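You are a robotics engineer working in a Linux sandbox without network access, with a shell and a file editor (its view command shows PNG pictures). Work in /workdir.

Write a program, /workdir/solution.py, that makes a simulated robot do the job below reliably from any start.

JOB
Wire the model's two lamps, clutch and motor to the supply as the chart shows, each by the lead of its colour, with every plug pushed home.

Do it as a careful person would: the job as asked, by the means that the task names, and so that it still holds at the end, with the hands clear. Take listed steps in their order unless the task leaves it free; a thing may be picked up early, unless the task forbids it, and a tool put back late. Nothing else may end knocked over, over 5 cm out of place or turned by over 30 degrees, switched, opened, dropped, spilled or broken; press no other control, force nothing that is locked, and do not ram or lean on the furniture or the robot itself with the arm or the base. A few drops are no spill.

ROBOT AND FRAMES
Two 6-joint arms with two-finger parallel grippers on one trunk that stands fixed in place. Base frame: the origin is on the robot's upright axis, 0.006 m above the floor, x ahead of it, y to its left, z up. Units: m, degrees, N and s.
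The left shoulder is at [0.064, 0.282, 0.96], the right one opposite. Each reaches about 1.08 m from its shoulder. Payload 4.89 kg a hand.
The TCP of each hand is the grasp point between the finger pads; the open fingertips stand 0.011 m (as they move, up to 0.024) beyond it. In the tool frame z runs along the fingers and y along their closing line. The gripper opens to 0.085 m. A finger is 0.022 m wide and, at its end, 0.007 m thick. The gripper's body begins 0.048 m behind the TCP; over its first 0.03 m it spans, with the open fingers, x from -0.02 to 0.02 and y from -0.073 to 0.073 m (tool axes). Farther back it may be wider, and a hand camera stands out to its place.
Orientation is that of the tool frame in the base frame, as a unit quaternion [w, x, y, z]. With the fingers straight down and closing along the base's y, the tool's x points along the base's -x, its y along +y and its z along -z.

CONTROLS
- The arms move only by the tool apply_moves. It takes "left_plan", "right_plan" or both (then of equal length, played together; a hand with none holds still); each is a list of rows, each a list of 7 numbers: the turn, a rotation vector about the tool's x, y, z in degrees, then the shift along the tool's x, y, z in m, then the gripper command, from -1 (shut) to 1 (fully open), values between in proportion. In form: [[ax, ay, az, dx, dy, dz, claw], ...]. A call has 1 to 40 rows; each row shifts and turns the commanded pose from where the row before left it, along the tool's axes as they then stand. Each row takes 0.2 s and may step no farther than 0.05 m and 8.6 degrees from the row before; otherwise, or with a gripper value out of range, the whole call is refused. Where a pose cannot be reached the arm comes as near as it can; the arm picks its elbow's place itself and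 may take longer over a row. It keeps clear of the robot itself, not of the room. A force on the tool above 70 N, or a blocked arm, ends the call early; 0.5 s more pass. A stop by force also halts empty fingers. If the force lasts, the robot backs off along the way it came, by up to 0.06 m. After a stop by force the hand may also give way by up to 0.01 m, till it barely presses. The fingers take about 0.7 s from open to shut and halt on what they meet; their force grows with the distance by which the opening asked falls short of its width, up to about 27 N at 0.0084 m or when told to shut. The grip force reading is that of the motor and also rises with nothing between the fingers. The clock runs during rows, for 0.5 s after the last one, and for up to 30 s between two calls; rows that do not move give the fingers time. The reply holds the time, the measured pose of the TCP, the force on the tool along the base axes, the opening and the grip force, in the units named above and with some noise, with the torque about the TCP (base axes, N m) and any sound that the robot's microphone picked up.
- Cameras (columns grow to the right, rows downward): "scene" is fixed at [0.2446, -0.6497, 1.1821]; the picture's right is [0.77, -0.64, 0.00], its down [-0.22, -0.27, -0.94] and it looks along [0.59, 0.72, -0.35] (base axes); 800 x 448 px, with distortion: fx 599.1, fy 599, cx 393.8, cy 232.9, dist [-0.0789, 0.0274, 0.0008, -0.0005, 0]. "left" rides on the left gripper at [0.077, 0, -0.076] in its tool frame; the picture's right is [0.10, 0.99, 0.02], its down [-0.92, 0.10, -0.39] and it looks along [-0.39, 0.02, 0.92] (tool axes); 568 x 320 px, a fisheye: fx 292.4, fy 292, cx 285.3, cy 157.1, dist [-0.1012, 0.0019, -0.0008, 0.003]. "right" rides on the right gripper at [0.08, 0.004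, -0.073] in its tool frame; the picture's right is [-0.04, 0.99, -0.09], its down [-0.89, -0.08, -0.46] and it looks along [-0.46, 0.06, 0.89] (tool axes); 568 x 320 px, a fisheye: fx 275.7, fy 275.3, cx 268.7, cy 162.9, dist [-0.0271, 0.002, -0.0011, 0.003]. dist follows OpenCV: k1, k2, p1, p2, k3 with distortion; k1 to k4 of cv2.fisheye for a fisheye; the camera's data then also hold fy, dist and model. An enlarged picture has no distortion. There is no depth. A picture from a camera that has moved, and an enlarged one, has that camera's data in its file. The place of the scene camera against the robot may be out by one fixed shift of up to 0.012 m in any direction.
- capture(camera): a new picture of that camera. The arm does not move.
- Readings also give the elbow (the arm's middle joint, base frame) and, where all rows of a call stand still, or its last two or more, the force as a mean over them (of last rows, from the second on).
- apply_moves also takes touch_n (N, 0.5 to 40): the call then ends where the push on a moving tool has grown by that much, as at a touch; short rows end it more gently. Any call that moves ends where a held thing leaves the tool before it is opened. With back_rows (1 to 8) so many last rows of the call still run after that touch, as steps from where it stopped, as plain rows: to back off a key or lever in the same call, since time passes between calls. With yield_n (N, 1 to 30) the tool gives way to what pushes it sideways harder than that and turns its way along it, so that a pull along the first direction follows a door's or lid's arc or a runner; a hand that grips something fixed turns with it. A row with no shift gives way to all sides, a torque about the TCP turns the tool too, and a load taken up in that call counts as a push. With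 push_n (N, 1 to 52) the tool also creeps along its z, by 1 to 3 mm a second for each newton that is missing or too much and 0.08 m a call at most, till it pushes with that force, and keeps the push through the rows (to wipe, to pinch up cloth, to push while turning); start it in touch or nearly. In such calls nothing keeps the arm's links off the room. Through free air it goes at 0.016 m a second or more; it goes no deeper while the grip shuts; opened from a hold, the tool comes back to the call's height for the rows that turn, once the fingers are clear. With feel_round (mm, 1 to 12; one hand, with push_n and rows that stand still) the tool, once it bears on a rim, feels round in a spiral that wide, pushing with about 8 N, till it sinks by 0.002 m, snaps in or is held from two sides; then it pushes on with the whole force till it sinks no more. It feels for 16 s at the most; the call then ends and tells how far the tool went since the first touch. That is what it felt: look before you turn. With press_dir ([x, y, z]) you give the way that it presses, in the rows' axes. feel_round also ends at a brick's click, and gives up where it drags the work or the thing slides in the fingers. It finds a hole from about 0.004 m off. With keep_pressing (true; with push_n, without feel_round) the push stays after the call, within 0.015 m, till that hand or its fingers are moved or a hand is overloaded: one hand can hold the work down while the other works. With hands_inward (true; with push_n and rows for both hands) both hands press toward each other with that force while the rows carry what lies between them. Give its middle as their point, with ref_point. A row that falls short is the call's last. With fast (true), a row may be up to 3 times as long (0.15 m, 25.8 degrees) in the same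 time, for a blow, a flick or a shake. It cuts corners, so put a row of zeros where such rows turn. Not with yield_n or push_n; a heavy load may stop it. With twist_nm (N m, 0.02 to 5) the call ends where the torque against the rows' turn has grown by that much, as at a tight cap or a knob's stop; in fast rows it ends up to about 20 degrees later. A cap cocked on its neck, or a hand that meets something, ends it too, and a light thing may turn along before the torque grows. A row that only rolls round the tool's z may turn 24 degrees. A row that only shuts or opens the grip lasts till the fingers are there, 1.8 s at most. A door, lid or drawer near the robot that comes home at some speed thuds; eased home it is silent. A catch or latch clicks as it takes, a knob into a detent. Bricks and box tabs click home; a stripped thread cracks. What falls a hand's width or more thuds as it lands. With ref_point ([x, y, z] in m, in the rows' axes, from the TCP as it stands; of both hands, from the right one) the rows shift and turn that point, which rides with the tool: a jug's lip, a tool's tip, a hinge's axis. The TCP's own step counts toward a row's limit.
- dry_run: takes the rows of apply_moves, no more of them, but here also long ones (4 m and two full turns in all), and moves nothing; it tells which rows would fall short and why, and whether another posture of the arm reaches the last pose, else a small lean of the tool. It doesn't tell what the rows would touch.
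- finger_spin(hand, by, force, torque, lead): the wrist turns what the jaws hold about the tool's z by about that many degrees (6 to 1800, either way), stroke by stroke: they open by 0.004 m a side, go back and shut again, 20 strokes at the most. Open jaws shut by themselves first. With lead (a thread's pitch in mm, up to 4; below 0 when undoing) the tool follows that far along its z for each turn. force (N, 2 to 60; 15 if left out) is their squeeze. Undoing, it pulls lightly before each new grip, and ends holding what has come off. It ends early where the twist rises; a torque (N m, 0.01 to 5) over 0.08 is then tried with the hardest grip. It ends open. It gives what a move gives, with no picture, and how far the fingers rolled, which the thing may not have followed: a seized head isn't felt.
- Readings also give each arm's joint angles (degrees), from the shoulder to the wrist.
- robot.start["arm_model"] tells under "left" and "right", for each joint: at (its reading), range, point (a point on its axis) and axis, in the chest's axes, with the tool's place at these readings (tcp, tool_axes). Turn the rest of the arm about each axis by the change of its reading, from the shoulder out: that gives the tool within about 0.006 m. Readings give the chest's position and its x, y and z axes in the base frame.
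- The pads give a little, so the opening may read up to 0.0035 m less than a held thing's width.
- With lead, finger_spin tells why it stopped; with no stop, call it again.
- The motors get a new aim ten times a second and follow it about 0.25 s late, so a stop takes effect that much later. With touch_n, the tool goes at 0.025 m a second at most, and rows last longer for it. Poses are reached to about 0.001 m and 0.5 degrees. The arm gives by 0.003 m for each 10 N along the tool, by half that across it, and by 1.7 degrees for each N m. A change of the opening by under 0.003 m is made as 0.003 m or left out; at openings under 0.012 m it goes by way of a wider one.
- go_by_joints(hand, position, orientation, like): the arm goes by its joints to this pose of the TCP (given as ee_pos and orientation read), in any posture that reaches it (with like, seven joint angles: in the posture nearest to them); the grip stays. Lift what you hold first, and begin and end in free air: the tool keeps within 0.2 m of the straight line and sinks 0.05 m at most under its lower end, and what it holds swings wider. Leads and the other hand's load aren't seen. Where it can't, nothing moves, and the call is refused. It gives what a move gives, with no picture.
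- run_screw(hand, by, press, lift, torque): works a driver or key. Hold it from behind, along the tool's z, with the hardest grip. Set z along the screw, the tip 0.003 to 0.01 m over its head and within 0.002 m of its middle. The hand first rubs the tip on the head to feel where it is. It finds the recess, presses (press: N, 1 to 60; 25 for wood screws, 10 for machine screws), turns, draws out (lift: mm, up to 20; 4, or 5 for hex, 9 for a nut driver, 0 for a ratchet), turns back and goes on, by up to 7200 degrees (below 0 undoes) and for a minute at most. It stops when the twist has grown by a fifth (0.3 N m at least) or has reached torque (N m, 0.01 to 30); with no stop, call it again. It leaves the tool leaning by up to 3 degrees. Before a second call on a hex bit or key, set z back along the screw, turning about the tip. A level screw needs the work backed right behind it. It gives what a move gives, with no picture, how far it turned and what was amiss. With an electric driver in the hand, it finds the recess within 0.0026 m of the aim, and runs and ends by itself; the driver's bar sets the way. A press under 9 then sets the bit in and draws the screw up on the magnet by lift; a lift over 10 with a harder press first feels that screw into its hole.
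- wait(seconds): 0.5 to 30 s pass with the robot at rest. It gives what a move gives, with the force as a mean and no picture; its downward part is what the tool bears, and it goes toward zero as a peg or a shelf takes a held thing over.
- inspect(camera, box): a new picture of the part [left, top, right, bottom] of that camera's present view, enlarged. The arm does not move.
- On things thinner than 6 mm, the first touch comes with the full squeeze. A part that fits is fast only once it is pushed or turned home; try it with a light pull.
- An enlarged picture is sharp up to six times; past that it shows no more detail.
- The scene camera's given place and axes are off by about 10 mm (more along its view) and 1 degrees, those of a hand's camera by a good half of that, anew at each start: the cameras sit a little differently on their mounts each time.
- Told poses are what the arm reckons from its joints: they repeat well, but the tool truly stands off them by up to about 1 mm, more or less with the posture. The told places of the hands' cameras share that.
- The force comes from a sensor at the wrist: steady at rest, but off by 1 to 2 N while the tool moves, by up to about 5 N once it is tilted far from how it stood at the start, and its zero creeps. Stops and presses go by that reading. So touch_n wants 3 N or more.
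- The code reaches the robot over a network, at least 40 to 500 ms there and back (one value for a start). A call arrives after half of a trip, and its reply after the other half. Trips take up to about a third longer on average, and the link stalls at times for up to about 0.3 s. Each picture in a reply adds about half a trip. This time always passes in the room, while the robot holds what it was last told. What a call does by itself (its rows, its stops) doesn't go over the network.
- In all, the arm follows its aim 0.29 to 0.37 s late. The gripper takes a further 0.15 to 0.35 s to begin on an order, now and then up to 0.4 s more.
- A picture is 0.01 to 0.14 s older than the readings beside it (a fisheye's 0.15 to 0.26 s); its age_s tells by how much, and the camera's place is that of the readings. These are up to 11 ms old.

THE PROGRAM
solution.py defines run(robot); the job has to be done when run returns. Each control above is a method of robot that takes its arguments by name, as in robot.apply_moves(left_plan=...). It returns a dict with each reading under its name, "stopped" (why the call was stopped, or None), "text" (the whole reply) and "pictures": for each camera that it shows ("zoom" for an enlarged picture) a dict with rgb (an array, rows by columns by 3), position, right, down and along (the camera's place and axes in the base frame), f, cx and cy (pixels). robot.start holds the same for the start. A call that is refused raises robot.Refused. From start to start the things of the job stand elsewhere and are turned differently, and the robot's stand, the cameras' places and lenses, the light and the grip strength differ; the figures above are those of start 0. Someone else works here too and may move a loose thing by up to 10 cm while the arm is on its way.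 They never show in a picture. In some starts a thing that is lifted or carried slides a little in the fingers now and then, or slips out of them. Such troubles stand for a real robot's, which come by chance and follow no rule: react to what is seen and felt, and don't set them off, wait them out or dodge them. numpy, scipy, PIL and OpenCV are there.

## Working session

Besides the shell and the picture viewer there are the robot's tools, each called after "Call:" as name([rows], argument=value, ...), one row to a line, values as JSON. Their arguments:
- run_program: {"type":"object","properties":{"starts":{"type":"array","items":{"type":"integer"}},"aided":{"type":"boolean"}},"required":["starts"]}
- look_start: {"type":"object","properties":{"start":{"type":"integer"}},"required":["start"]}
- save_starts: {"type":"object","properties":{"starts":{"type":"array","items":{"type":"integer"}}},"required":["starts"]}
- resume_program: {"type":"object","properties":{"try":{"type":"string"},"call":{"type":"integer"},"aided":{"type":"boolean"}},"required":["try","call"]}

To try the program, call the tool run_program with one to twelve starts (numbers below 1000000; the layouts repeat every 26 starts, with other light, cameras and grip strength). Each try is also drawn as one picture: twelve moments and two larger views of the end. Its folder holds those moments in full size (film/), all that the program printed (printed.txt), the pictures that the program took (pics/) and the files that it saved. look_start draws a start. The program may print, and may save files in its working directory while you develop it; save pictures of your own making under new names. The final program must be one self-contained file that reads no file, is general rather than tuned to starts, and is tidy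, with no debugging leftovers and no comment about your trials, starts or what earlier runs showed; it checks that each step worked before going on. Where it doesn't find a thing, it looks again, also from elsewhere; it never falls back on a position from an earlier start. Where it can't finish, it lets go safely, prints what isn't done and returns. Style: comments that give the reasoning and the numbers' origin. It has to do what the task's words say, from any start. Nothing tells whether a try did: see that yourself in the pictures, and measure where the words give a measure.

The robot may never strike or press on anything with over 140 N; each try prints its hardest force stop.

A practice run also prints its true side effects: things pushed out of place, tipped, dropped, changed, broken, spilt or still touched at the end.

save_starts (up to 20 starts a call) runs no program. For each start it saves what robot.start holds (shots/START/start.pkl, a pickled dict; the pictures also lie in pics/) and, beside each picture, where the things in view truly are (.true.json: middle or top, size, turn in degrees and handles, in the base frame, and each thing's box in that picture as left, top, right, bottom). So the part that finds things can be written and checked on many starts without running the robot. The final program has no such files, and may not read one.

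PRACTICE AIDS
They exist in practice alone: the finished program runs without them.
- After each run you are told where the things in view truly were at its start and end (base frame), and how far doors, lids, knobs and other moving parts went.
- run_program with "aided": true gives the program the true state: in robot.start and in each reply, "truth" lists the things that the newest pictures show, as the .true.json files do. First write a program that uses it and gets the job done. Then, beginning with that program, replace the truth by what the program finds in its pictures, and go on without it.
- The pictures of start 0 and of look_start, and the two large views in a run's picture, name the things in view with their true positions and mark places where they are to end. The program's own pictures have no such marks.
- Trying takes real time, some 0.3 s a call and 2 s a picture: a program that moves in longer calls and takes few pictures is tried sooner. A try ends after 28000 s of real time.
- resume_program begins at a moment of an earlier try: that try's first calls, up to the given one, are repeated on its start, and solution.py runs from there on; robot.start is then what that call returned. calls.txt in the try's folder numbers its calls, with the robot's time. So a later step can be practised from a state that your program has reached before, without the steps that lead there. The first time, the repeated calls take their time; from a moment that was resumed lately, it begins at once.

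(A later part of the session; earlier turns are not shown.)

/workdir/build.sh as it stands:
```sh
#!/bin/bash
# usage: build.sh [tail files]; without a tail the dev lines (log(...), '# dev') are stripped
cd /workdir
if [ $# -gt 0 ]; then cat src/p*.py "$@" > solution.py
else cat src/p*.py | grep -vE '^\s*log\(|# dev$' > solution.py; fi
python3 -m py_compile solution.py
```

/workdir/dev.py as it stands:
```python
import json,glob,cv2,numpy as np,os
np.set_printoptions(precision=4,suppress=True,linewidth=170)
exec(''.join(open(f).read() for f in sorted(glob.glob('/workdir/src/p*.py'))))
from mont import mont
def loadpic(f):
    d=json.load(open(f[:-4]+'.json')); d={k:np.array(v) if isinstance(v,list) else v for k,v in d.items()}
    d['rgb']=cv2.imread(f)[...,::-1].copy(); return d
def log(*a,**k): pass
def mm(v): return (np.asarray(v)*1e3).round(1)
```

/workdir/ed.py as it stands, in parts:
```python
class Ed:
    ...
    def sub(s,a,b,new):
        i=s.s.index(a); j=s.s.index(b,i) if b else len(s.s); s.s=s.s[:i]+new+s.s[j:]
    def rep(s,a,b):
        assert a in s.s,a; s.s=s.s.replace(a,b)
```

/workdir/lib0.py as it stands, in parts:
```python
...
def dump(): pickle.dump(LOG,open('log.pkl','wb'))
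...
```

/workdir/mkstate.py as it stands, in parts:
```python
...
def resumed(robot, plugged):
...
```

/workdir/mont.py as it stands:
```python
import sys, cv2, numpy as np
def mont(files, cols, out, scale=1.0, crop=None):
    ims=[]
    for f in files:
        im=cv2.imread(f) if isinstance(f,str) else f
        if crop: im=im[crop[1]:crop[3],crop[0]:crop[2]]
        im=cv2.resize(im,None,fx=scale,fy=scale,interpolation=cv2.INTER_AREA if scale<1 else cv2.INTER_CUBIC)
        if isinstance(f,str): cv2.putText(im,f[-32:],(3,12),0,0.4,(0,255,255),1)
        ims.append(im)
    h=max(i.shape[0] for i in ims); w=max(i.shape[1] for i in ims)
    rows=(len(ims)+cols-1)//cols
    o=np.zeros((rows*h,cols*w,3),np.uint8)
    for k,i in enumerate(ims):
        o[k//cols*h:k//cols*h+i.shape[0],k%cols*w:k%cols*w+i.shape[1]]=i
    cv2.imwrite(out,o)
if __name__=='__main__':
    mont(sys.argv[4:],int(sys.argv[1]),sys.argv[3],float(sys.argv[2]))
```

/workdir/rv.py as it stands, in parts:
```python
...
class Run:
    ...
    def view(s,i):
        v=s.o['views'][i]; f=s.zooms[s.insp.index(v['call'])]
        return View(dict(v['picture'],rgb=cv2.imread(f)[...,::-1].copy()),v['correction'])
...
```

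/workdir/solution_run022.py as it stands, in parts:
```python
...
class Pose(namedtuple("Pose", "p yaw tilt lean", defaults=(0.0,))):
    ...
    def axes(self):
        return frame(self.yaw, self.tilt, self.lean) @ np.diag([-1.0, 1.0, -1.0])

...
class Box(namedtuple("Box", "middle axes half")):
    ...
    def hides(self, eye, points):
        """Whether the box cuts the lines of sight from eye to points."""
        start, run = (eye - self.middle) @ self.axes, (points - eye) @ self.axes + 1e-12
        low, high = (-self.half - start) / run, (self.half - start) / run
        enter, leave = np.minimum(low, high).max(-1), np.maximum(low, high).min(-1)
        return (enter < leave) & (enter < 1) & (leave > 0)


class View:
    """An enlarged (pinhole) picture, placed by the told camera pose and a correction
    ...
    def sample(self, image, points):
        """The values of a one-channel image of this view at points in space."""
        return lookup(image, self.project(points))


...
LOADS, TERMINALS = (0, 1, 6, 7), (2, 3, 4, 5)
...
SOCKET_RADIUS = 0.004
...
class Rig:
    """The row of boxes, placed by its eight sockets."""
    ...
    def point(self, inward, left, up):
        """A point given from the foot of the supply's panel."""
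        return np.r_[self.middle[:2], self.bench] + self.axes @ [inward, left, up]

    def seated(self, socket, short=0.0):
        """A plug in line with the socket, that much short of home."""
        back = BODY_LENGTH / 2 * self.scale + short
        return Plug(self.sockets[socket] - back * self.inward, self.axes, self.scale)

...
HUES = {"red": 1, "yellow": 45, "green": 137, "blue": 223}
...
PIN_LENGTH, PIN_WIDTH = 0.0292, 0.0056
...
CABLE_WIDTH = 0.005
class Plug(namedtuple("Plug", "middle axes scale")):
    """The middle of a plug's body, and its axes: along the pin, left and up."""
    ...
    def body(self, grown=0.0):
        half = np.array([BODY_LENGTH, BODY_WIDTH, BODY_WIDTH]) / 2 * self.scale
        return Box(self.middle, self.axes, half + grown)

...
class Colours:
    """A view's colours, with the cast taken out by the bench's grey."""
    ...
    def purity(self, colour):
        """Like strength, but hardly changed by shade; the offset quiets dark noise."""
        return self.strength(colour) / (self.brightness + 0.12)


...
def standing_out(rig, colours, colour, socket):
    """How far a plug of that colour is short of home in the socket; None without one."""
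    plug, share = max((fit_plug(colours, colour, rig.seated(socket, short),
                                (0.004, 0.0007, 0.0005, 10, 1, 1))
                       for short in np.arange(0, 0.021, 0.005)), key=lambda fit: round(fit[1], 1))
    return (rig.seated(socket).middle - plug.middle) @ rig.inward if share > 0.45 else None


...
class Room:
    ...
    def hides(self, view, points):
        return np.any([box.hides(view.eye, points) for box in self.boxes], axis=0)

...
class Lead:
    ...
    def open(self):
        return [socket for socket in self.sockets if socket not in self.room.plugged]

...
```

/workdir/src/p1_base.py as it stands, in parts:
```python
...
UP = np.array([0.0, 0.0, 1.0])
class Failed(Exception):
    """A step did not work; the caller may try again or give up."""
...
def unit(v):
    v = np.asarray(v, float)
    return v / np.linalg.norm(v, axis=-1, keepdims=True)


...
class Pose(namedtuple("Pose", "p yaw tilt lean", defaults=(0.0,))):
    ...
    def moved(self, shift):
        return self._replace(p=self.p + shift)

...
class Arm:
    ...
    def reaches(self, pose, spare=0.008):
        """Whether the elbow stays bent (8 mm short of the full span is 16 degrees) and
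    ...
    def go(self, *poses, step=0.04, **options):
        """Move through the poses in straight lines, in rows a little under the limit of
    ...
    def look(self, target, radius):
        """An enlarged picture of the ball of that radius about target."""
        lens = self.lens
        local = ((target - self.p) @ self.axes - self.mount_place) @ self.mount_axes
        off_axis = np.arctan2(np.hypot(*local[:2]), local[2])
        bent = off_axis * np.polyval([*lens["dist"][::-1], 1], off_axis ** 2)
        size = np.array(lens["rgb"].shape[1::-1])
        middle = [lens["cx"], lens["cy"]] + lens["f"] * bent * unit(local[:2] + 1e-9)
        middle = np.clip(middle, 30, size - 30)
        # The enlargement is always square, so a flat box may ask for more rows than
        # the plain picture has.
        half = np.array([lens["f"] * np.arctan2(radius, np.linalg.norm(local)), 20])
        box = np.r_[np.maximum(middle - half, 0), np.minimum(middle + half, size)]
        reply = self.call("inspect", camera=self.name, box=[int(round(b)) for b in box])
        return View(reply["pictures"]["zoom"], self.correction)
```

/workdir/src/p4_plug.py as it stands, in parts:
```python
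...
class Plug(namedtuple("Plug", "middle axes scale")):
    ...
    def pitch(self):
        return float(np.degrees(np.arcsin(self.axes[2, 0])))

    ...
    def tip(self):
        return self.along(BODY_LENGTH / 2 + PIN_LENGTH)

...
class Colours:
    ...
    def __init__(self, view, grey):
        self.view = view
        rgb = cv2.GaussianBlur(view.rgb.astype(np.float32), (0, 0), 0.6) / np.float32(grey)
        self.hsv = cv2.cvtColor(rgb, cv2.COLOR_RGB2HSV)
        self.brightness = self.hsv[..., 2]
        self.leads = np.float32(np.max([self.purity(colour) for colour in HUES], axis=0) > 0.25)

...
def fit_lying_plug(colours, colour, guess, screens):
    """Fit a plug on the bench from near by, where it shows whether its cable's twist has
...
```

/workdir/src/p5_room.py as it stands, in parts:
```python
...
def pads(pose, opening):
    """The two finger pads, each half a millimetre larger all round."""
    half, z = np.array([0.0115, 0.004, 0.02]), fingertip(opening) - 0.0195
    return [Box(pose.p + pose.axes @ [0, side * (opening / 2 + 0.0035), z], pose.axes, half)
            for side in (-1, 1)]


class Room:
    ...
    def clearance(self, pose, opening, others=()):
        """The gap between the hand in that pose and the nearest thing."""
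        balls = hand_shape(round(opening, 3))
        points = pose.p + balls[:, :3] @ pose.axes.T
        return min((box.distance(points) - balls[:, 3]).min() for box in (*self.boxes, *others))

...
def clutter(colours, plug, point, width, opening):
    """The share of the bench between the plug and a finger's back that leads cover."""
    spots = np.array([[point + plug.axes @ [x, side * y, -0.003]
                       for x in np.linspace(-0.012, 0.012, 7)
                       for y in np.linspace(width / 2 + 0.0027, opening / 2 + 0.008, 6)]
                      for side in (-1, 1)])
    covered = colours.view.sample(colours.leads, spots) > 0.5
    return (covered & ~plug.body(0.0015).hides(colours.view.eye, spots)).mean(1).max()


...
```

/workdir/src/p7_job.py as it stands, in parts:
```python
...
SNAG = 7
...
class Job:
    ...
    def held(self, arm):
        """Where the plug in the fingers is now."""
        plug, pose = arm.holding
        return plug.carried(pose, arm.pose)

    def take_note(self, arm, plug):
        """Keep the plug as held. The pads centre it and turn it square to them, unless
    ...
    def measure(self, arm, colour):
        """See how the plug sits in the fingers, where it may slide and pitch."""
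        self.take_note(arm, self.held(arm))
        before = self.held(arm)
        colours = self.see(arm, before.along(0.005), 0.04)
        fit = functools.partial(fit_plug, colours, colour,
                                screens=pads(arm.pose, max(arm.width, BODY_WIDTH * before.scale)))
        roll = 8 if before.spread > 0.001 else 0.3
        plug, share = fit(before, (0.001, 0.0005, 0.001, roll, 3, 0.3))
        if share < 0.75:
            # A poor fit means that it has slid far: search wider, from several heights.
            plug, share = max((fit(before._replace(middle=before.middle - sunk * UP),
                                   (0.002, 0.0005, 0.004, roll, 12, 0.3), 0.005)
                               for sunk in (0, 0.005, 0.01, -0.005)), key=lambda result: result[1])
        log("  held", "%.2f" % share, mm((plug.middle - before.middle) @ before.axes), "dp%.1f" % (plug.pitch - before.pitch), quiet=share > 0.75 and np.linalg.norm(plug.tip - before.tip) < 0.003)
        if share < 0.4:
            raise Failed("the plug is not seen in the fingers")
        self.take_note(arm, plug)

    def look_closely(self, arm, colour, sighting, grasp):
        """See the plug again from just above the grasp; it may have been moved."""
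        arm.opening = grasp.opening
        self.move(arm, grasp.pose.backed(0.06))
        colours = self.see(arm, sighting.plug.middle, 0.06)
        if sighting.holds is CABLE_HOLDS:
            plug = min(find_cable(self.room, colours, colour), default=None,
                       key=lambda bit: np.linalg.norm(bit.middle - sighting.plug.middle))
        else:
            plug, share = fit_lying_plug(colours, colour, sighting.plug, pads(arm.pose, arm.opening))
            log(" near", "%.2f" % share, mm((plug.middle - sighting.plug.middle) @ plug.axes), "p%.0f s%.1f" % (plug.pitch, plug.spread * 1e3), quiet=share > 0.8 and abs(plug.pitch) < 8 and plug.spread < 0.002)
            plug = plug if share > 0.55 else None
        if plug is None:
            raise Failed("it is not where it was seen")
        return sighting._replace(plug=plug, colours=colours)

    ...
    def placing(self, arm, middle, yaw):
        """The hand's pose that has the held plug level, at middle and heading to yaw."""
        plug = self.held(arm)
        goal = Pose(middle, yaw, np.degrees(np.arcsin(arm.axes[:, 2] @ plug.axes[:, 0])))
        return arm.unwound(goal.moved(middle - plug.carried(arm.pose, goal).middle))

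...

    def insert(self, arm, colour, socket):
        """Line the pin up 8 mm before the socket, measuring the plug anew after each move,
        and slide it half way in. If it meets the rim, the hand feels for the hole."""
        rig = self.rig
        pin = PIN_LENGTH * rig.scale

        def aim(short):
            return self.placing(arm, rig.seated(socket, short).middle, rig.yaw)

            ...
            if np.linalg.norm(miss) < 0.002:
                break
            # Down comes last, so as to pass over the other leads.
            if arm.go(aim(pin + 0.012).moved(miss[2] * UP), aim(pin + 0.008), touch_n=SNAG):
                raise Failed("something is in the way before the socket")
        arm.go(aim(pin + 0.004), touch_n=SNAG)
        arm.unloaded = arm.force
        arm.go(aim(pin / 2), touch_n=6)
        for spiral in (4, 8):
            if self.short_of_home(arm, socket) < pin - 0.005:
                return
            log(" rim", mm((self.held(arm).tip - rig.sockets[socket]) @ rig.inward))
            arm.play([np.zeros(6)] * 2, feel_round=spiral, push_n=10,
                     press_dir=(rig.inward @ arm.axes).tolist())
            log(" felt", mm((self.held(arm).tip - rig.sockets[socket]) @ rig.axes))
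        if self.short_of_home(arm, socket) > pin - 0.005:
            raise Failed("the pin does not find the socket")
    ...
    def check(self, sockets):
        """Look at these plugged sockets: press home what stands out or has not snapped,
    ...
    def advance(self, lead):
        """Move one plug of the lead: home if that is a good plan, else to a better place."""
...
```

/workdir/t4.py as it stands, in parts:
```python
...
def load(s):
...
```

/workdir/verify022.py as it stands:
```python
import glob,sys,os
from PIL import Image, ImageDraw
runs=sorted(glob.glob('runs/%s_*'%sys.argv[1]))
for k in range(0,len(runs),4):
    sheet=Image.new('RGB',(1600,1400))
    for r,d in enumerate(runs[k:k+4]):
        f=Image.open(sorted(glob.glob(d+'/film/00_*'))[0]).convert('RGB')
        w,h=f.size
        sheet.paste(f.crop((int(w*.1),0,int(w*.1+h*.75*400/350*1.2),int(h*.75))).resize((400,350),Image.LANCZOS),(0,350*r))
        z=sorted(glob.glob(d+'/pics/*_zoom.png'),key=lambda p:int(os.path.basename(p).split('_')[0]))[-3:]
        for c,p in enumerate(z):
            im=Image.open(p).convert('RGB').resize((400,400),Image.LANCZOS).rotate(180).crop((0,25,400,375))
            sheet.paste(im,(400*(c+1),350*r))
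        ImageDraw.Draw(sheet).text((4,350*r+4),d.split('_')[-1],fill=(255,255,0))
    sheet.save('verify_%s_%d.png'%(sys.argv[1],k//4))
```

View /workdir/v313_d.png

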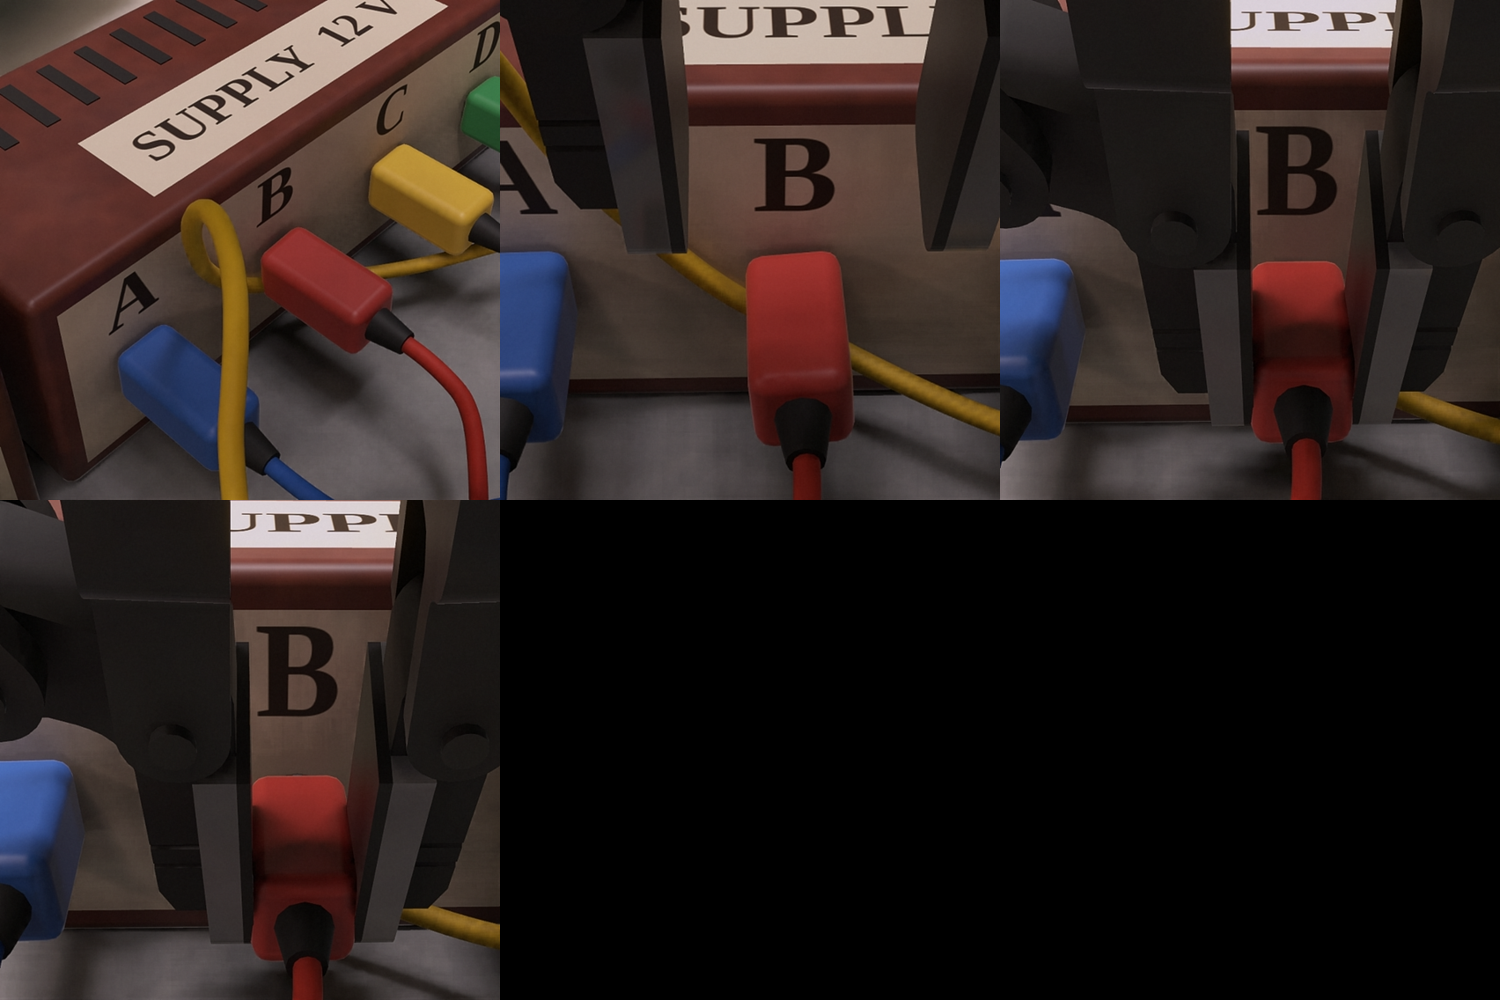

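```bash
cd /workdir && cat rv.py && cat > t30.py <<'E'
import pickle
from dev import *
rows=[]
for d in sorted(glob.glob('runs/01[5-9]_*')+glob.glob('runs/02[01]_*')):
    if not os.path.exists(d+'/out.pkl'): continue
    o=pickle.load(open(d+'/out.pkl','rb')); rig=Rig(o['sockets'])
    js={}
    for f in glob.glob(d+'/pics/*_zoom.json'):
        j=json.load(open(f)); js[f]=np.r_[j['position'],j['f']/1e4]
    for v in o['views']:
        if not v['held']: continue
        plug=Plug(*v['held'])
        dist=np.linalg.norm(rig.sockets-0.008*rig.inward-plug.tip,axis=1)
        if dist.min()>0.004: continue
        s=dist.argmin()
        key=np.r_[v['picture']['position'],v['picture']['f']/1e4]
        f=min(js,key=lambda f:np.linalg.norm(js[f]-key))[:-5]+'.png'
        p=dict(v['picture'],rgb=cv2.imread(f)[...,::-1].copy())
        rows.append((f,s,p,v['correction'],v['grey'],tuple(plug),o['sockets']))
pickle.dump(rows,open('/tmp/ins.pkl','wb')); print(len(rows))
E
python3 t30.py && cat > t31.py <<'E'
import pickle
from dev import *
rows=pickle.load(open('/tmp/ins.pkl','rb'))
sock,cor,grey=pickle.load(open('state.pkl','rb')); rig=Rig(sock)
f='runs/022_start313/pics/221_zoom.png'
rows.append((f,3,loadpic(f),cor[0],grey[0],tuple(rig.seated(3,PIN_LENGTH+0.008)),sock))
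out=[]
for f,s,p,cor,grey,plug,sock in rows:
    rig=Rig(sock); plug=Plug(*plug); c=Colours(View(p,cor),grey)
    off=np.mgrid[:1,-0.011:0.011:23j,-0.011:0.011:23j].reshape(3,-1).T@rig.axes.T
    pts=rig.sockets[s]-CABLE_WIDTH/2*rig.inward+off
    vis=~plug.body(0.0015).hides(c.view.eye,pts)
    out.append([np.sort(c.view.sample(c.purity(k),pts)[vis])[-8] for k in HUES])
out=np.array(out)
for i,k in enumerate(HUES): print(k,np.percentile(out[:,i],[50,90]).round(2),np.sort(out[:,i])[-14:].round(2))
print('313',out[-1])
top=np.argsort(-out.max(1))[:18]
from PIL import Image,ImageDraw
sheet=Image.new('RGB',(1500,750))
for n,i in enumerate(top):
    sheet.paste(Image.fromarray(rows[i][2]['rgb']).rotate(180).crop((130,50,480,400)).resize((250,250)),(250*(n%6),250*(n//6)))
    ImageDraw.Draw(sheet).text((250*(n%6)+3,250*(n//6)+3),rows[i][0][5:17]+str(out[i].round(2)),fill=(255,255,0))
sheet.save('v_ins.png')
E
python3 t31.py
```

```text
from dev import *
import pickle,re,sys
class Run:
    def __init__(s,name):
        s.d=glob.glob(f'/workdir/runs/{name}')[0]; s.o=pickle.load(open(s.d+'/out.pkl','rb')); s.rig=Rig(s.o['sockets']); s.room=Room(s.rig); s.room.fixed=[Box(*b) for b in s.o['boxes']][:6]
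        s.zooms=sorted(glob.glob(s.d+'/pics/*zoom.png'),key=lambda f:int(os.path.basename(f).split('_')[0])); s.pos=np.array([json.load(open(f[:-4]+'.json'))['position']+[json.load(open(f[:-4]+'.json'))['f']*1e-4] for f in s.zooms])
        s.rep={int(b.split()[0]):b for b in ('\n'+open(s.d+'/replies.txt').read()).split('\n#')[1:]}
        s.insp=[k for k,b in s.rep.items() if b.split()[1]=='inspect']
    def view(s,i):
        v=s.o['views'][i]; f=s.zooms[s.insp.index(v['call'])]
        return View(dict(v['picture'],rgb=cv2.imread(f)[...,::-1].copy()),v['correction'])
    def colours(s,i): return Colours(s.view(i),s.o['views'][i]['grey'])
    def img(s,i,mark=True):
        v=s.view(i); im=v.rgb[...,::-1].copy(); h=s.o['views'][i]['held']
        if mark:
            for u in v.project(s.rig.sockets): cv2.drawMarker(im,tuple(np.clip(u,-999,999).round().astype(int)),(255,0,255),0,7)
            if h: cv2.drawMarker(im,tuple(v.project(Plug(*h).tip).round().astype(int)),(255,255,0),0,7)
        im=np.ascontiguousarray(im[::-1,::-1]); cv2.putText(im,'%s v%d'%(s.d.split('start')[-1],i),(5,30),0,1,(255,255,255),2); return im
    def calls(s,a,b,arm):
        for k in range(a,b+1):
            t=s.rep[k]
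            if arm+'_ee_pos' not in t: continue
            g=lambda n:np.array(eval(re.search(arm+'_'+n+r': (\[.*?\]|[-\d.]+)',t).group(1)))
            w,x,y,z=g('orientation'); e=Rotation.from_matrix(s.rig.axes.T@Rotation.from_quat([x,y,z,w]).as_matrix()@np.diag([-1,1,-1])).as_euler('ZYX',degrees=True)
            print(k,(s.rig.local(g('ee_pos'))*1e3).round(1),e.round(1),'F',(g('contact_force')@s.rig.axes).round(1),'M',(g('moment')@s.rig.axes).round(2),'w',g('width'),t.split('\n')[0].split('{')[1][:26],*re.findall('heard.*',t))
def true_plug(r,i,near):
    T=r.o['views'][i]['truth']; T=T['things'] if isinstance(T,dict) and 'things' in T else T
    T=[t for t in T if 'plug' in t['name']]
    t=min(T,key=lambda t:np.linalg.norm(np.array(t['centre'])-0.0146*ahead(t['yaw']+90)-near))
    return t['name'].split()[0],Plug(np.array(t['centre'])-PIN_LENGTH/2*r.rig.scale*ahead(t['yaw']+90),frame(t['yaw']+90),r.rig.scale),t
def heldimg(r,i,size=(190,130)):
    v=r.o['views'][i]; P=Pose(*v['pose']); C=r.colours(i); col,p,t=true_plug(r,i,P.backed(-0.02).p); V=C.view
    q,sh=fit_plug(V,C.strength(col),Plug(*v['held']),(0.003,0.0005,0.003,0.3,8,0.3)); im=V.rgb[...,::-1].copy()
    for u in outline(V,p)[0]: cv2.circle(im,tuple(u.round().astype(int)),1,(255,255,255),-1)
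    for u in V.project(V.eye+edge_rays(V,C.strength(col),q,0.0008)[0]): cv2.circle(im,tuple(u.round().astype(int)),1,(255,0,255),-1)
    u=V.project(p.middle).astype(int); return im[max(0,u[1]-size[0]):u[1]+size[0],max(0,u[0]-size[1]):u[0]+size[1]][::-1,::-1]
def fake_job(r,i):
    class R: start=pickle.load(open('/workdir/shots/%d/start.pkl'%(int(r.d.split('start')[-1])%26),'rb'))
    j=Job(R); j.rig=r.rig; j.room=r.room; v=r.o['views'][i]; j.room.plugged=set(v['home']); j.leads=[Lead(*e,j.room) for e in {'red':(0,3),'yellow':(1,4),'blue':(6,2),'green':(7,5)}.items()]
    return j,j.arms[v['arm']=='right']
def set_arm(r,arm,k):
    t=r.rep[k]; arm._take({n:eval(re.search(n+r': (\[.*?\]|[-\d.]+)',t).group(1)) for n in (arm.name+'_'+x for x in ('orientation','ee_pos','contact_force','width'))})
382
red [0.03 0.08] [0.11 0.11 0.12 0.13 0.14 0.14 0.15 0.15 0.16 0.17 0.17 0.19 0.19 0.68]
yellow [0.25 0.3 ] [0.33 0.33 0.34 0.34 0.34 0.35 0.35 0.36 0.38 0.4  0.46 0.5  0.61 0.77]
green [0. 0.] [0.02 0.02 0.03 0.03 0.03 0.03 0.04 0.04 0.04 0.05 0.05 0.06 0.21 0.21]
blue [0. 0.] [0.   0.   0.   0.   0.   0.01 0.01 0.01 0.01 0.01 0.01 0.02 0.07 0.16]
313 [0.0545 0.4647 0.     0.    ]
```

View /workdir/v_ins.png

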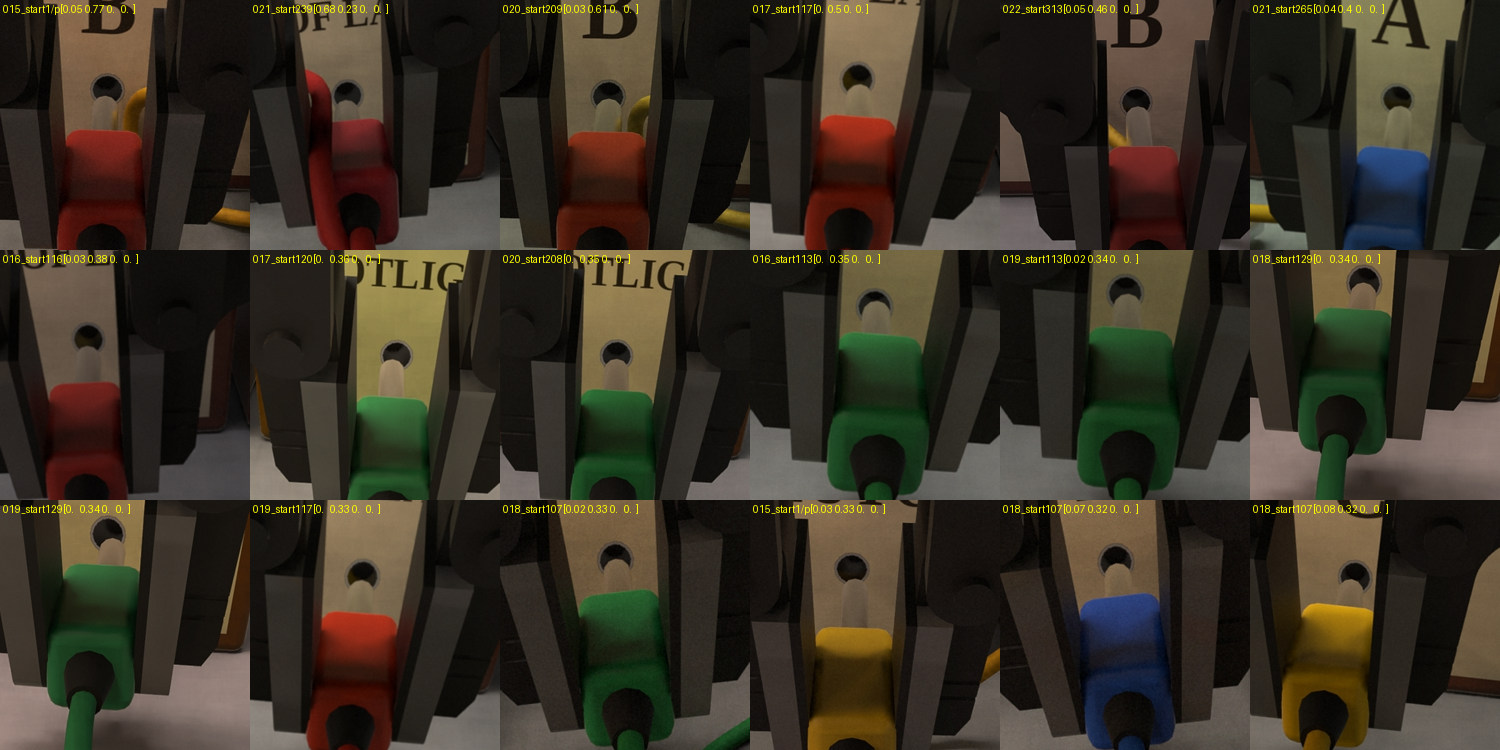

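```bash
cd /workdir && for r in 015_start1 020_start209 021_start239; do echo == $r; tail -9 runs/$r/log.txt | cut -c1-110; done; grep -n "def standing_out" -A9 src/p4*.py; grep -n "def measure" -A22 src/p7*.py | grep -n -E "log|take_note"; grep -n "def insert" -A36 src/p7*.py | grep "log("; grep -h "stand" runs/01[6-9]_*/log.txt runs/02[01]_*/log.txt | head -2
```

```text
== 015_start1
#201 v34  rim 2.2
#202 v34  felt [23.   1.1 -0.5]
#203 v34  push 2/10 True
#209 v35 blue (-67,-332,8,-56d)
#211 v36  take r -332.0 c0.0/0.7 t20 l0 w15 -> 2
#222 v38  push 2/15 True
#233 v40  press 3 3.1
#245 v40  push 13/0 8/10 7/18 4/19 4/26 4/38 4/45 4/53 4/60 False
#257 v42 HOME 8 
== 020_start209
#174 v27 red (-27,429,8,26d)
#176 v28  take l 429.0 c0.0/0.8 t20 l0 w15 -> 3
#189 v30  push 2.0/20s 1.9/29 True
#197 v31 blue (74,-314,8,10d) (77,-384,8,-18d)
#199 v32  take r -315.0 c0.9/2.3 t14 l12 w15 -> 6
#212 v34  push 2.8/16s 1.6/21 True
#219 v35 blue (-71,-331,8,-57d)
#221 v36  take r -331.0 c0.0/0.7 t20 l0 w15 -> 2
#233 v38  push 2.0/13s 1.8/22 True
== 021_start239
#235 v42  take r -380.0 c0.3/1.3 t20 l0 w15 -> 7
#245 v44  rim 2.5
#246 v44  felt [19.2 -0.2 -0.1]
#249 v44  push 0.9/17s 0.6/27 True
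#256 v45 green (-11,-398,8,-24d)
#258 v46  take r -397.0 c0.0/0.8 t20 l0 w15 -> 5
#268 v48  rim 2.8
#269 v48  felt [22.3  0.1 -0.3]
#271 v48  push 1.9/14s 1.8/24 True
246:def standing_out(rig, colours, colour, socket):
247-    """How far a plug of that colour is short of home in the socket; None without one."""
248-    plug, share = max((fit_plug(colours, colour, rig.seated(socket, short),
249-                                (0.004, 0.0007, 0.0005, 10, 1, 1))
250-                       for short in np.arange(0, 0.021, 0.005)), key=lambda fit: round(fit[1], 1))
251-    log("  stands", socket, "%.2f" % share, mm((rig.seated(socket).middle - plug.middle) @ rig.inward), quiet=True)
252-    return (rig.seated(socket).middle - plug.middle) @ rig.inward if share > 0.45 else None
253-
254-
3:191-        self.take_note(arm, self.held(arm))
15:203-        log("  held", "%.2f" % share, mm((plug.middle - before.middle) @ before.axes), "dp%.1f" % (plug.pitch - before.pitch), quiet=share > 0.75 and np.linalg.norm(plug.tip - before.tip) < 0.003)
18:206-        self.take_note(arm, plug)
294-            log(" rim", mm((self.held(arm).tip - rig.sockets[socket]) @ rig.inward))
297-            log(" felt", mm((self.held(arm).tip - rig.sockets[socket]) @ rig.axes))
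```

```bash
cd /workdir && python3 - <<'E'
import glob,re,os
import numpy as np
n=0
for d in sorted(glob.glob('runs/01[6-9]_*')+glob.glob('runs/02[01]_*')):
    if not os.path.exists(d+'/quiet.txt'): continue
    last={}
    for m in re.finditer(r'stands (\d) ([\d.]+) (-?[\d.]+)',open(d+'/quiet.txt').read()): last[int(m[1])]=float(m[3])
    v=np.array([last.get(i,np.nan) for i in range(8)]); n+=1
    if not np.nanmax(v)<1.0 or 'press' in open(d+'/log.txt').read(): print(d[5:],v,'press' in open(d+'/log.txt').read())
print(n)
E
for r in runs/022_*; do python3 mkstate.py ${r#runs/} >/dev/null 2>&1 && python3 - $r <<'E'
import pickle,sys
from dev import *
sock,cor,grey=pickle.load(open('state.pkl','rb')); rig=Rig(sock)
z=sorted(glob.glob(sys.argv[1]+'/pics/*_zoom.png'),key=lambda p:int(os.path.basename(p).split('_')[0]))[-5:]
col=dict(enumerate('red yellow blue red yellow green blue green'.split())); out={}
for f in z:
    p=loadpic(f)
    for g in ((0,1),(2,3,4,5),(6,7)):
        t=np.mean([rig.seated(s).middle for s in g],0)
        if np.linalg.norm(p['position']+0.24*p['along']-t)<0.01:
            res=[[standing_out(rig,Colours(View(p,cor[c]),grey[c]),col[s],s) for s in g] for c in [0 if t[1]>0 else 1]][0]
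            out.update(zip(g,res))
print(sys.argv[1][-3:],[None if out.get(s) is None else float(mm(out[s])) for s in range(8)])
E
done
```

```text
016_start113 [-0.8 -0.1  0.9 -0.6  1.  -0.  -0.8 -0.5] False
017_start121 [-0.2  0.3  0.1  0.1  1.4  0.2  1.2  0.1] False
017_start122 [-0.8  0.8  0.5  0.5  0.2 -0.2  1.3  0.4] True
017_start124 [ 0.3  0.2 -0.8 -0.7 -0.2  1.2 -0.6 -0.1] False
018_start104 [-0.2  0.6 -1.1 -0.9 -0.9 -0.3  0.6  1. ] True
018_start107 [-0.7  1.2 -0.4 -0.1  0.5 -0.4  1.1  0.8] False
018_start126 [-0.5  0.4  1.3 -1.  -0.2 -0.2 -0.9 -0.8] False
018_start127 [-0.2  1.3  0.3  0.4  0.2 -0.1  0.7  0.7] False
018_start129 [ 0.3  0.1  0.  -0.5  1.6  0.3  0.3  0.2] False
019_start112 [-0.4 -0.2 -0.4 -0.4 -0.2 -0.6 -0.4 -0.5] True
020_start224 [-0.4  0.9 -0.5 -0.7 -0.  -0.1 -0.5 -0.5] True
020_start229 [-0.7  0.2  0.1  1.   0.5  0.2  0.8  0.6] False
021_start251 [-0.1  0.2 -0.9 -1.1 -1.   0.5 -0.9 -0.7] True
021_start256 [-1.6 -1.1 -0.4 -0.2 -0.1 -0.3 -0.2  0. ] True
43
303 [-1.0, -0.1, -0.3, -0.9, -0.6, -0.5, 0.1, -0.2]
313 [-0.6, -0.1, 0.4, 1.5, 0.5, 0.1, 0.6, 0.5]
317 [-0.5, -0.2, -1.1, -0.9, -0.8, -0.5, -0.6, -1.0]
332 [-1.0, 0.1, -0.1, -0.1, -0.0, 0.2, -0.0, -0.1]
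341 [-0.3, -0.1, -0.4, -0.3, -0.1, 0.1, 0.1, -0.1]
361 [-0.9, -0.6, -0.5, -0.2, -0.3, -0.3, -0.2, -0.1]
375 [-1.0, -0.2, -0.6, -0.7, -0.4, -0.4, -0.8, -0.7]
387 [-0.9, 0.3, -0.6, -0.5, 0.2, -0.1, -0.8, -1.1]
396 [-0.7, 0.2, -0.3, 0.8, -0.1, -0.1, 0.1, 0.3]
```

```bash
cd /workdir && cp -r src src_run022 && python3 - <<'E'
from ed import Ed
with Ed('src/p1_base.py') as e:
    e.sub('        # The enlargement is always square','        box = np.r_',
'''        half = lens["f"] * np.arctan2(radius, np.linalg.norm(local))
''')
with Ed('src/p4_plug.py') as e:
    e.rep('def standing_out(','''def cable_by_socket(rig, colours, socket, plug):
    """The way along the panel to a cable that the held plug would pinch there, or None.
    The cream label reaches a purity of 0.35, and the brass in the hole is left out."""
    offsets = np.mgrid[:1, -0.011:0.011:23j, -0.014:0.011:26j].reshape(3, -1).T @ rig.axes.T
    points = rig.sockets[socket] + offsets
    covered = ((colours.view.sample(colours.leads, points) > 0.42)
               & (np.linalg.norm(offsets, axis=1) > SOCKET_RADIUS + 0.001)
               & ~plug.body(0.0015).hides(colours.view.eye, points))
    # A cable right across the socket is best sent down, where its weight keeps it.
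    return unit(offsets[covered].mean(0) - 0.003 * UP) if covered.sum() > 5 else None


def standing_out(''')
    e.rep('np.float32(np.max([self.purity(colour) for colour in HUES], axis=0) > 0.25)','np.max([self.purity(colour) for colour in HUES], axis=0)')
with Ed('src/p5_room.py') as e:
    e.rep('sample(colours.leads, spots) > 0.5','sample(colours.leads, spots) > 0.25')
with Ed('src/p7_job.py') as e:
    e.rep('''where it may slide and pitch."""''','''where it may slide and pitch; gives the view."""''')
    e.rep('''not seen in the fingers")
        self.take_note(arm, plug)
''','''not seen in the fingers")
        self.take_note(arm, plug)
        return colours
''')
    e.rep('''            plug, share = fit_lying_plug(colours, colour, sighting.plug, pads(arm.pose, arm.opening))
''','''            screens = pads(arm.pose, arm.opening)
            plug, share = fit_lying_plug(colours, colour, sighting.plug, screens)
''')
    e.sub('    def insert(','        for spiral in (4, 8):','''    def aim(self, arm, socket, gap):
        """The hand's pose that has the held plug's pin that far before the socket."""
        plug = self.rig.seated(socket, PIN_LENGTH * self.rig.scale + gap)
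        return self.placing(arm, plug.middle, plug.yaw)

    def line_up(self, arm, colour, socket):
        """Bring the pin to 8 mm before the socket, measuring the plug anew after each move;
        gives the way to a cable that lies by the socket, if one does."""
        rig = self.rig
        for _ in range(4):
            colours = self.measure(arm, colour)
            home = self.aim(arm, socket, -PIN_LENGTH * rig.scale)
            if not (arm.reaches(home, 0.003) and home.tilt < 42
                    and self.room.clearance(home.moved(-0.008 * rig.inward), arm.width) > 0.001):
                raise Failed("the plug sits badly in the fingers")
            miss = self.held(arm).tip + 0.008 * rig.inward - rig.sockets[socket]
            if np.linalg.norm(miss) < 0.002:
                return cable_by_socket(rig, colours, socket, self.held(arm))
            # Down comes last, so as to pass over the other leads.
            if arm.go(self.aim(arm, socket, 0.012).moved(miss[2] * UP),
                      self.aim(arm, socket, 0.008), touch_n=SNAG):
                raise Failed("something is in the way before the socket")
        return None

    def insert(self, arm, colour, socket):
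        """Slide the pin half way in; if it meets the rim, the hand feels for the hole. A cable
        that would keep the plug off the panel is first wiped aside with the pin's tip."""
        rig = self.rig
        pin = PIN_LENGTH * rig.scale
        aside = self.line_up(arm, colour, socket)
        # The fingers have 19 mm of room to the next plug, and 21 mm to the bench.
        for stroke in (0.013, 0.018):
            if aside is not None:
                log(" wipe", socket, aside @ rig.axes)
                close = self.aim(arm, socket, 0.001)
                arm.go(close.moved(-0.006 * aside), close.moved(stroke * aside), touch_n=SNAG)
                aside = self.line_up(arm, colour, socket)
        log(" still there" if aside is not None else " clear", quiet=aside is None)
        arm.go(self.aim(arm, socket, 0.004), touch_n=SNAG)
        arm.unloaded = arm.force
        arm.go(self.aim(arm, socket, -pin / 2), touch_n=6)
''')
E
grep -n "colours.leads\|\.leads, " src/*.py | head; cat > t32.py <<'E'
import pickle
from dev import *
rows=pickle.load(open('/tmp/ins.pkl','rb'))
sock,cor,grey=pickle.load(open('state.pkl','rb')); rig=Rig(sock)
f='runs/022_start313/pics/221_zoom.png'
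rows.append((f,3,loadpic(f),cor[0],grey[0],tuple(rig.seated(3,PIN_LENGTH+0.008)),sock))
for f,s,p,cor,grey,plug,sock in rows:
    rig=Rig(sock); w=cable_by_socket(rig,Colours(View(p,cor),grey),s,Plug(*plug))
    if w is not None: print(f,w@rig.axes)
E
python3 mkstate.py 022_start313 | head -1; python3 t32.py
cat > tail4.py <<'E'


def _run(robot):
    job = resumed(robot, (0, 1, 4, 5, 7))
    job.leads[0].last_seen = [job.rig.point(0, 0.45, 0)]
    job.advance(job.leads[0])
    job.check(TERMINALS)
E
./build.sh tail2.py state.py tail4.py
```

```text
src/p4_plug.py:251:    covered = ((colours.view.sample(colours.leads, points) > 0.42)
src/p5_room.py:93:    covered = colours.view.sample(colours.leads, spots) > 0.25
miss 0.0001386434622984854 yaw -6.739008353858921 scale 0.9973483094118377
runs/015_start1/pics/208_zoom.png [ 0.     -0.7737 -0.6336]
runs/020_start209/pics/217_zoom.png [-0.     -0.8391 -0.544 ]
runs/021_start239/pics/161_zoom.png [-0.      0.9924 -0.1231]
runs/022_start313/pics/221_zoom.png [ 0.      0.4878 -0.8729]
```

Call:
resume_program(try="022_start313", call=175)

```text
start 313: the program ran to its end; ended at 494 s after 30 calls; force stops 0; side effects: none; picture: runs/025_start313/film.png
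truly, at the start (base frame, m): red lead middle [0.916, 0.448, 0.737]; red plug middle [1.029, 0.43, 0.742], turned -125.0 degrees; red plug middle [1.024, 0.369, 0.742], turned -114.0 degrees; yellow lead middle [0.918, 0.249, 0.783]; yellow plug middle [1.026, 0.241, 0.744], turned -101.0 degrees; yellow plug middle [0.987, 0.192, 0.742], turned -93.0 degrees; blue lead middle [0.747, -0.364, 0.737]; blue plug middle [0.869, -0.346, 0.742], turned -86.0 degrees; blue plug middle [0.863, -0.423, 0.742], turned -114.0 degrees; green lead middle [0.63, -0.515, 0.737]; green plug middle [0.675, -0.398, 0.742], turned -43.0 degrees; green plug middle [0.766, -0.475, 0.742], turned -65.0 degrees
truly, at the end (base frame, m): red lead middle [0.736, 0.108, 0.759]; red plug middle [0.821, -0.004, 0.764], turned -97.0 degrees; red plug middle [0.844, 0.194, 0.763], turned -97.0 degrees; yellow lead middle [0.788, 0.033, 0.776]; yellow plug middle [0.834, 0.111, 0.763], turned -97.0 degrees; yellow plug middle [0.815, -0.048, 0.763], turned -91.0 degrees; blue lead middle [0.747, -0.364, 0.737]; blue plug middle [0.863, -0.423, 0.742], turned -114.0 degrees; green lead middle [0.704, -0.156, 0.75]; green plug middle [0.792, -0.246, 0.763], turned -97.0 degrees; green plug middle [0.81, -0.093, 0.763], turned -97.0 degrees; wiring chart middle [1.051, -0.106, 0.919], turned -89.0 degrees
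home 6 t 493.7
```

```bash
cd /workdir && cat runs/025_start313/log.txt runs/025_start313/quiet.txt | cut -c1-120; cat > sheet.py <<'E'
import sys,glob,os
from PIL import Image,ImageDraw
z=sorted(glob.glob('/workdir/runs/%s/pics/*_zoom.png'%sys.argv[1]),key=lambda p:int(os.path.basename(p).split('_')[0]))
z=eval('z[%s]'%sys.argv[2]); s=int(sys.argv[3]) if len(sys.argv)>3 else 320; cols=min(len(z),1600//s)
sheet=Image.new('RGB',(s*cols,s*((len(z)+cols-1)//cols)))
for i,p in enumerate(z):
    sheet.paste(Image.open(p).convert('RGB').rotate(180).resize((s,s),Image.LANCZOS),(s*(i%cols),s*(i//cols)))
    ImageDraw.Draw(sheet).text((s*(i%cols)+3,s*(i//cols)+3),os.path.basename(p)[:3],fill=(255,255,0))
sheet.save('/workdir/sheet.png')
E
python3 sheet.py 025_start313 3: 400
```

```text
#4 v0 red (-28,430,8,27d)
#6 v1  take l 429.0 c0.0/0.8 t20 l0 w15 -> 3
#14 v3  wipe 3 [ 0.   0.6 -0.8]
#20 v5  rim 0.9
#21 v5  felt [19.2 -0.4 -1.2]
#23 v5  push 2.3/13s 2.2/22 True
#6 v1  near 1.00 [-1.9 -0.5 -0.1] p1 s0.0
#10 v1  width 15.6
#12 v2   held 1.00 [-0.3  0.4 -0.7] dp-0.2
#14 v3   held 1.00 [0.1 0.1 0.2] dp0.1
#16 v4   held 1.00 [-0.4  0.7 -0.2] dp0.3
#18 v5   held 1.00 [0.1 0.  0. ] dp-0.6
#18 v5  clear
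#30 v6   stands 3 0.99 -0.9
#30 v6   stands 4 0.98 -1.4
#30 v6   stands 5 1.00 -1.0
```

View /workdir/sheet.png

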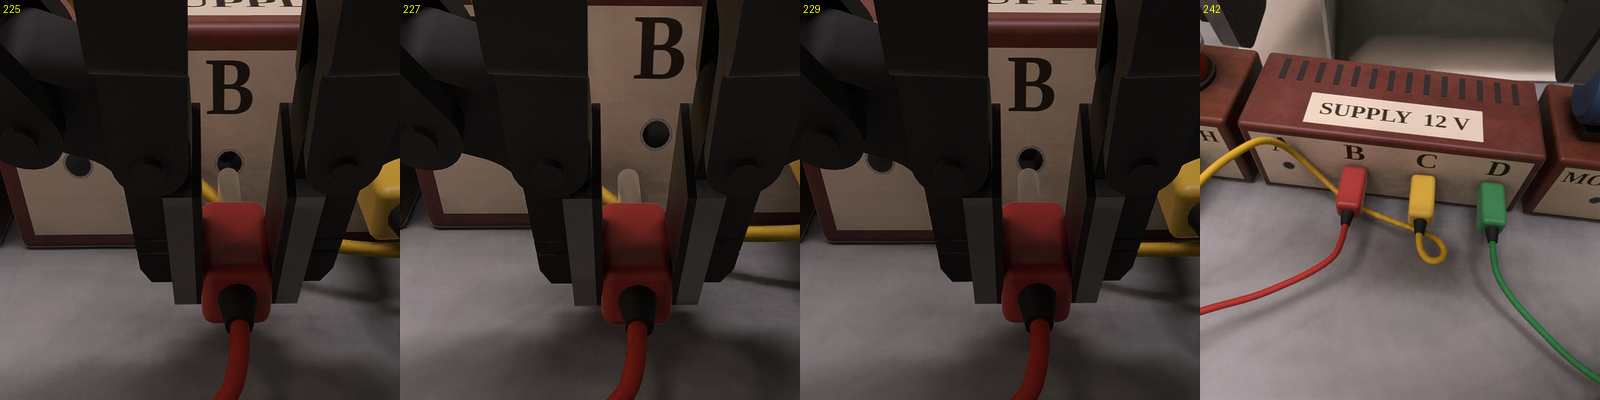

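```bash
cd /workdir && ./build.sh tail2.py
```

```text
(no output)
```

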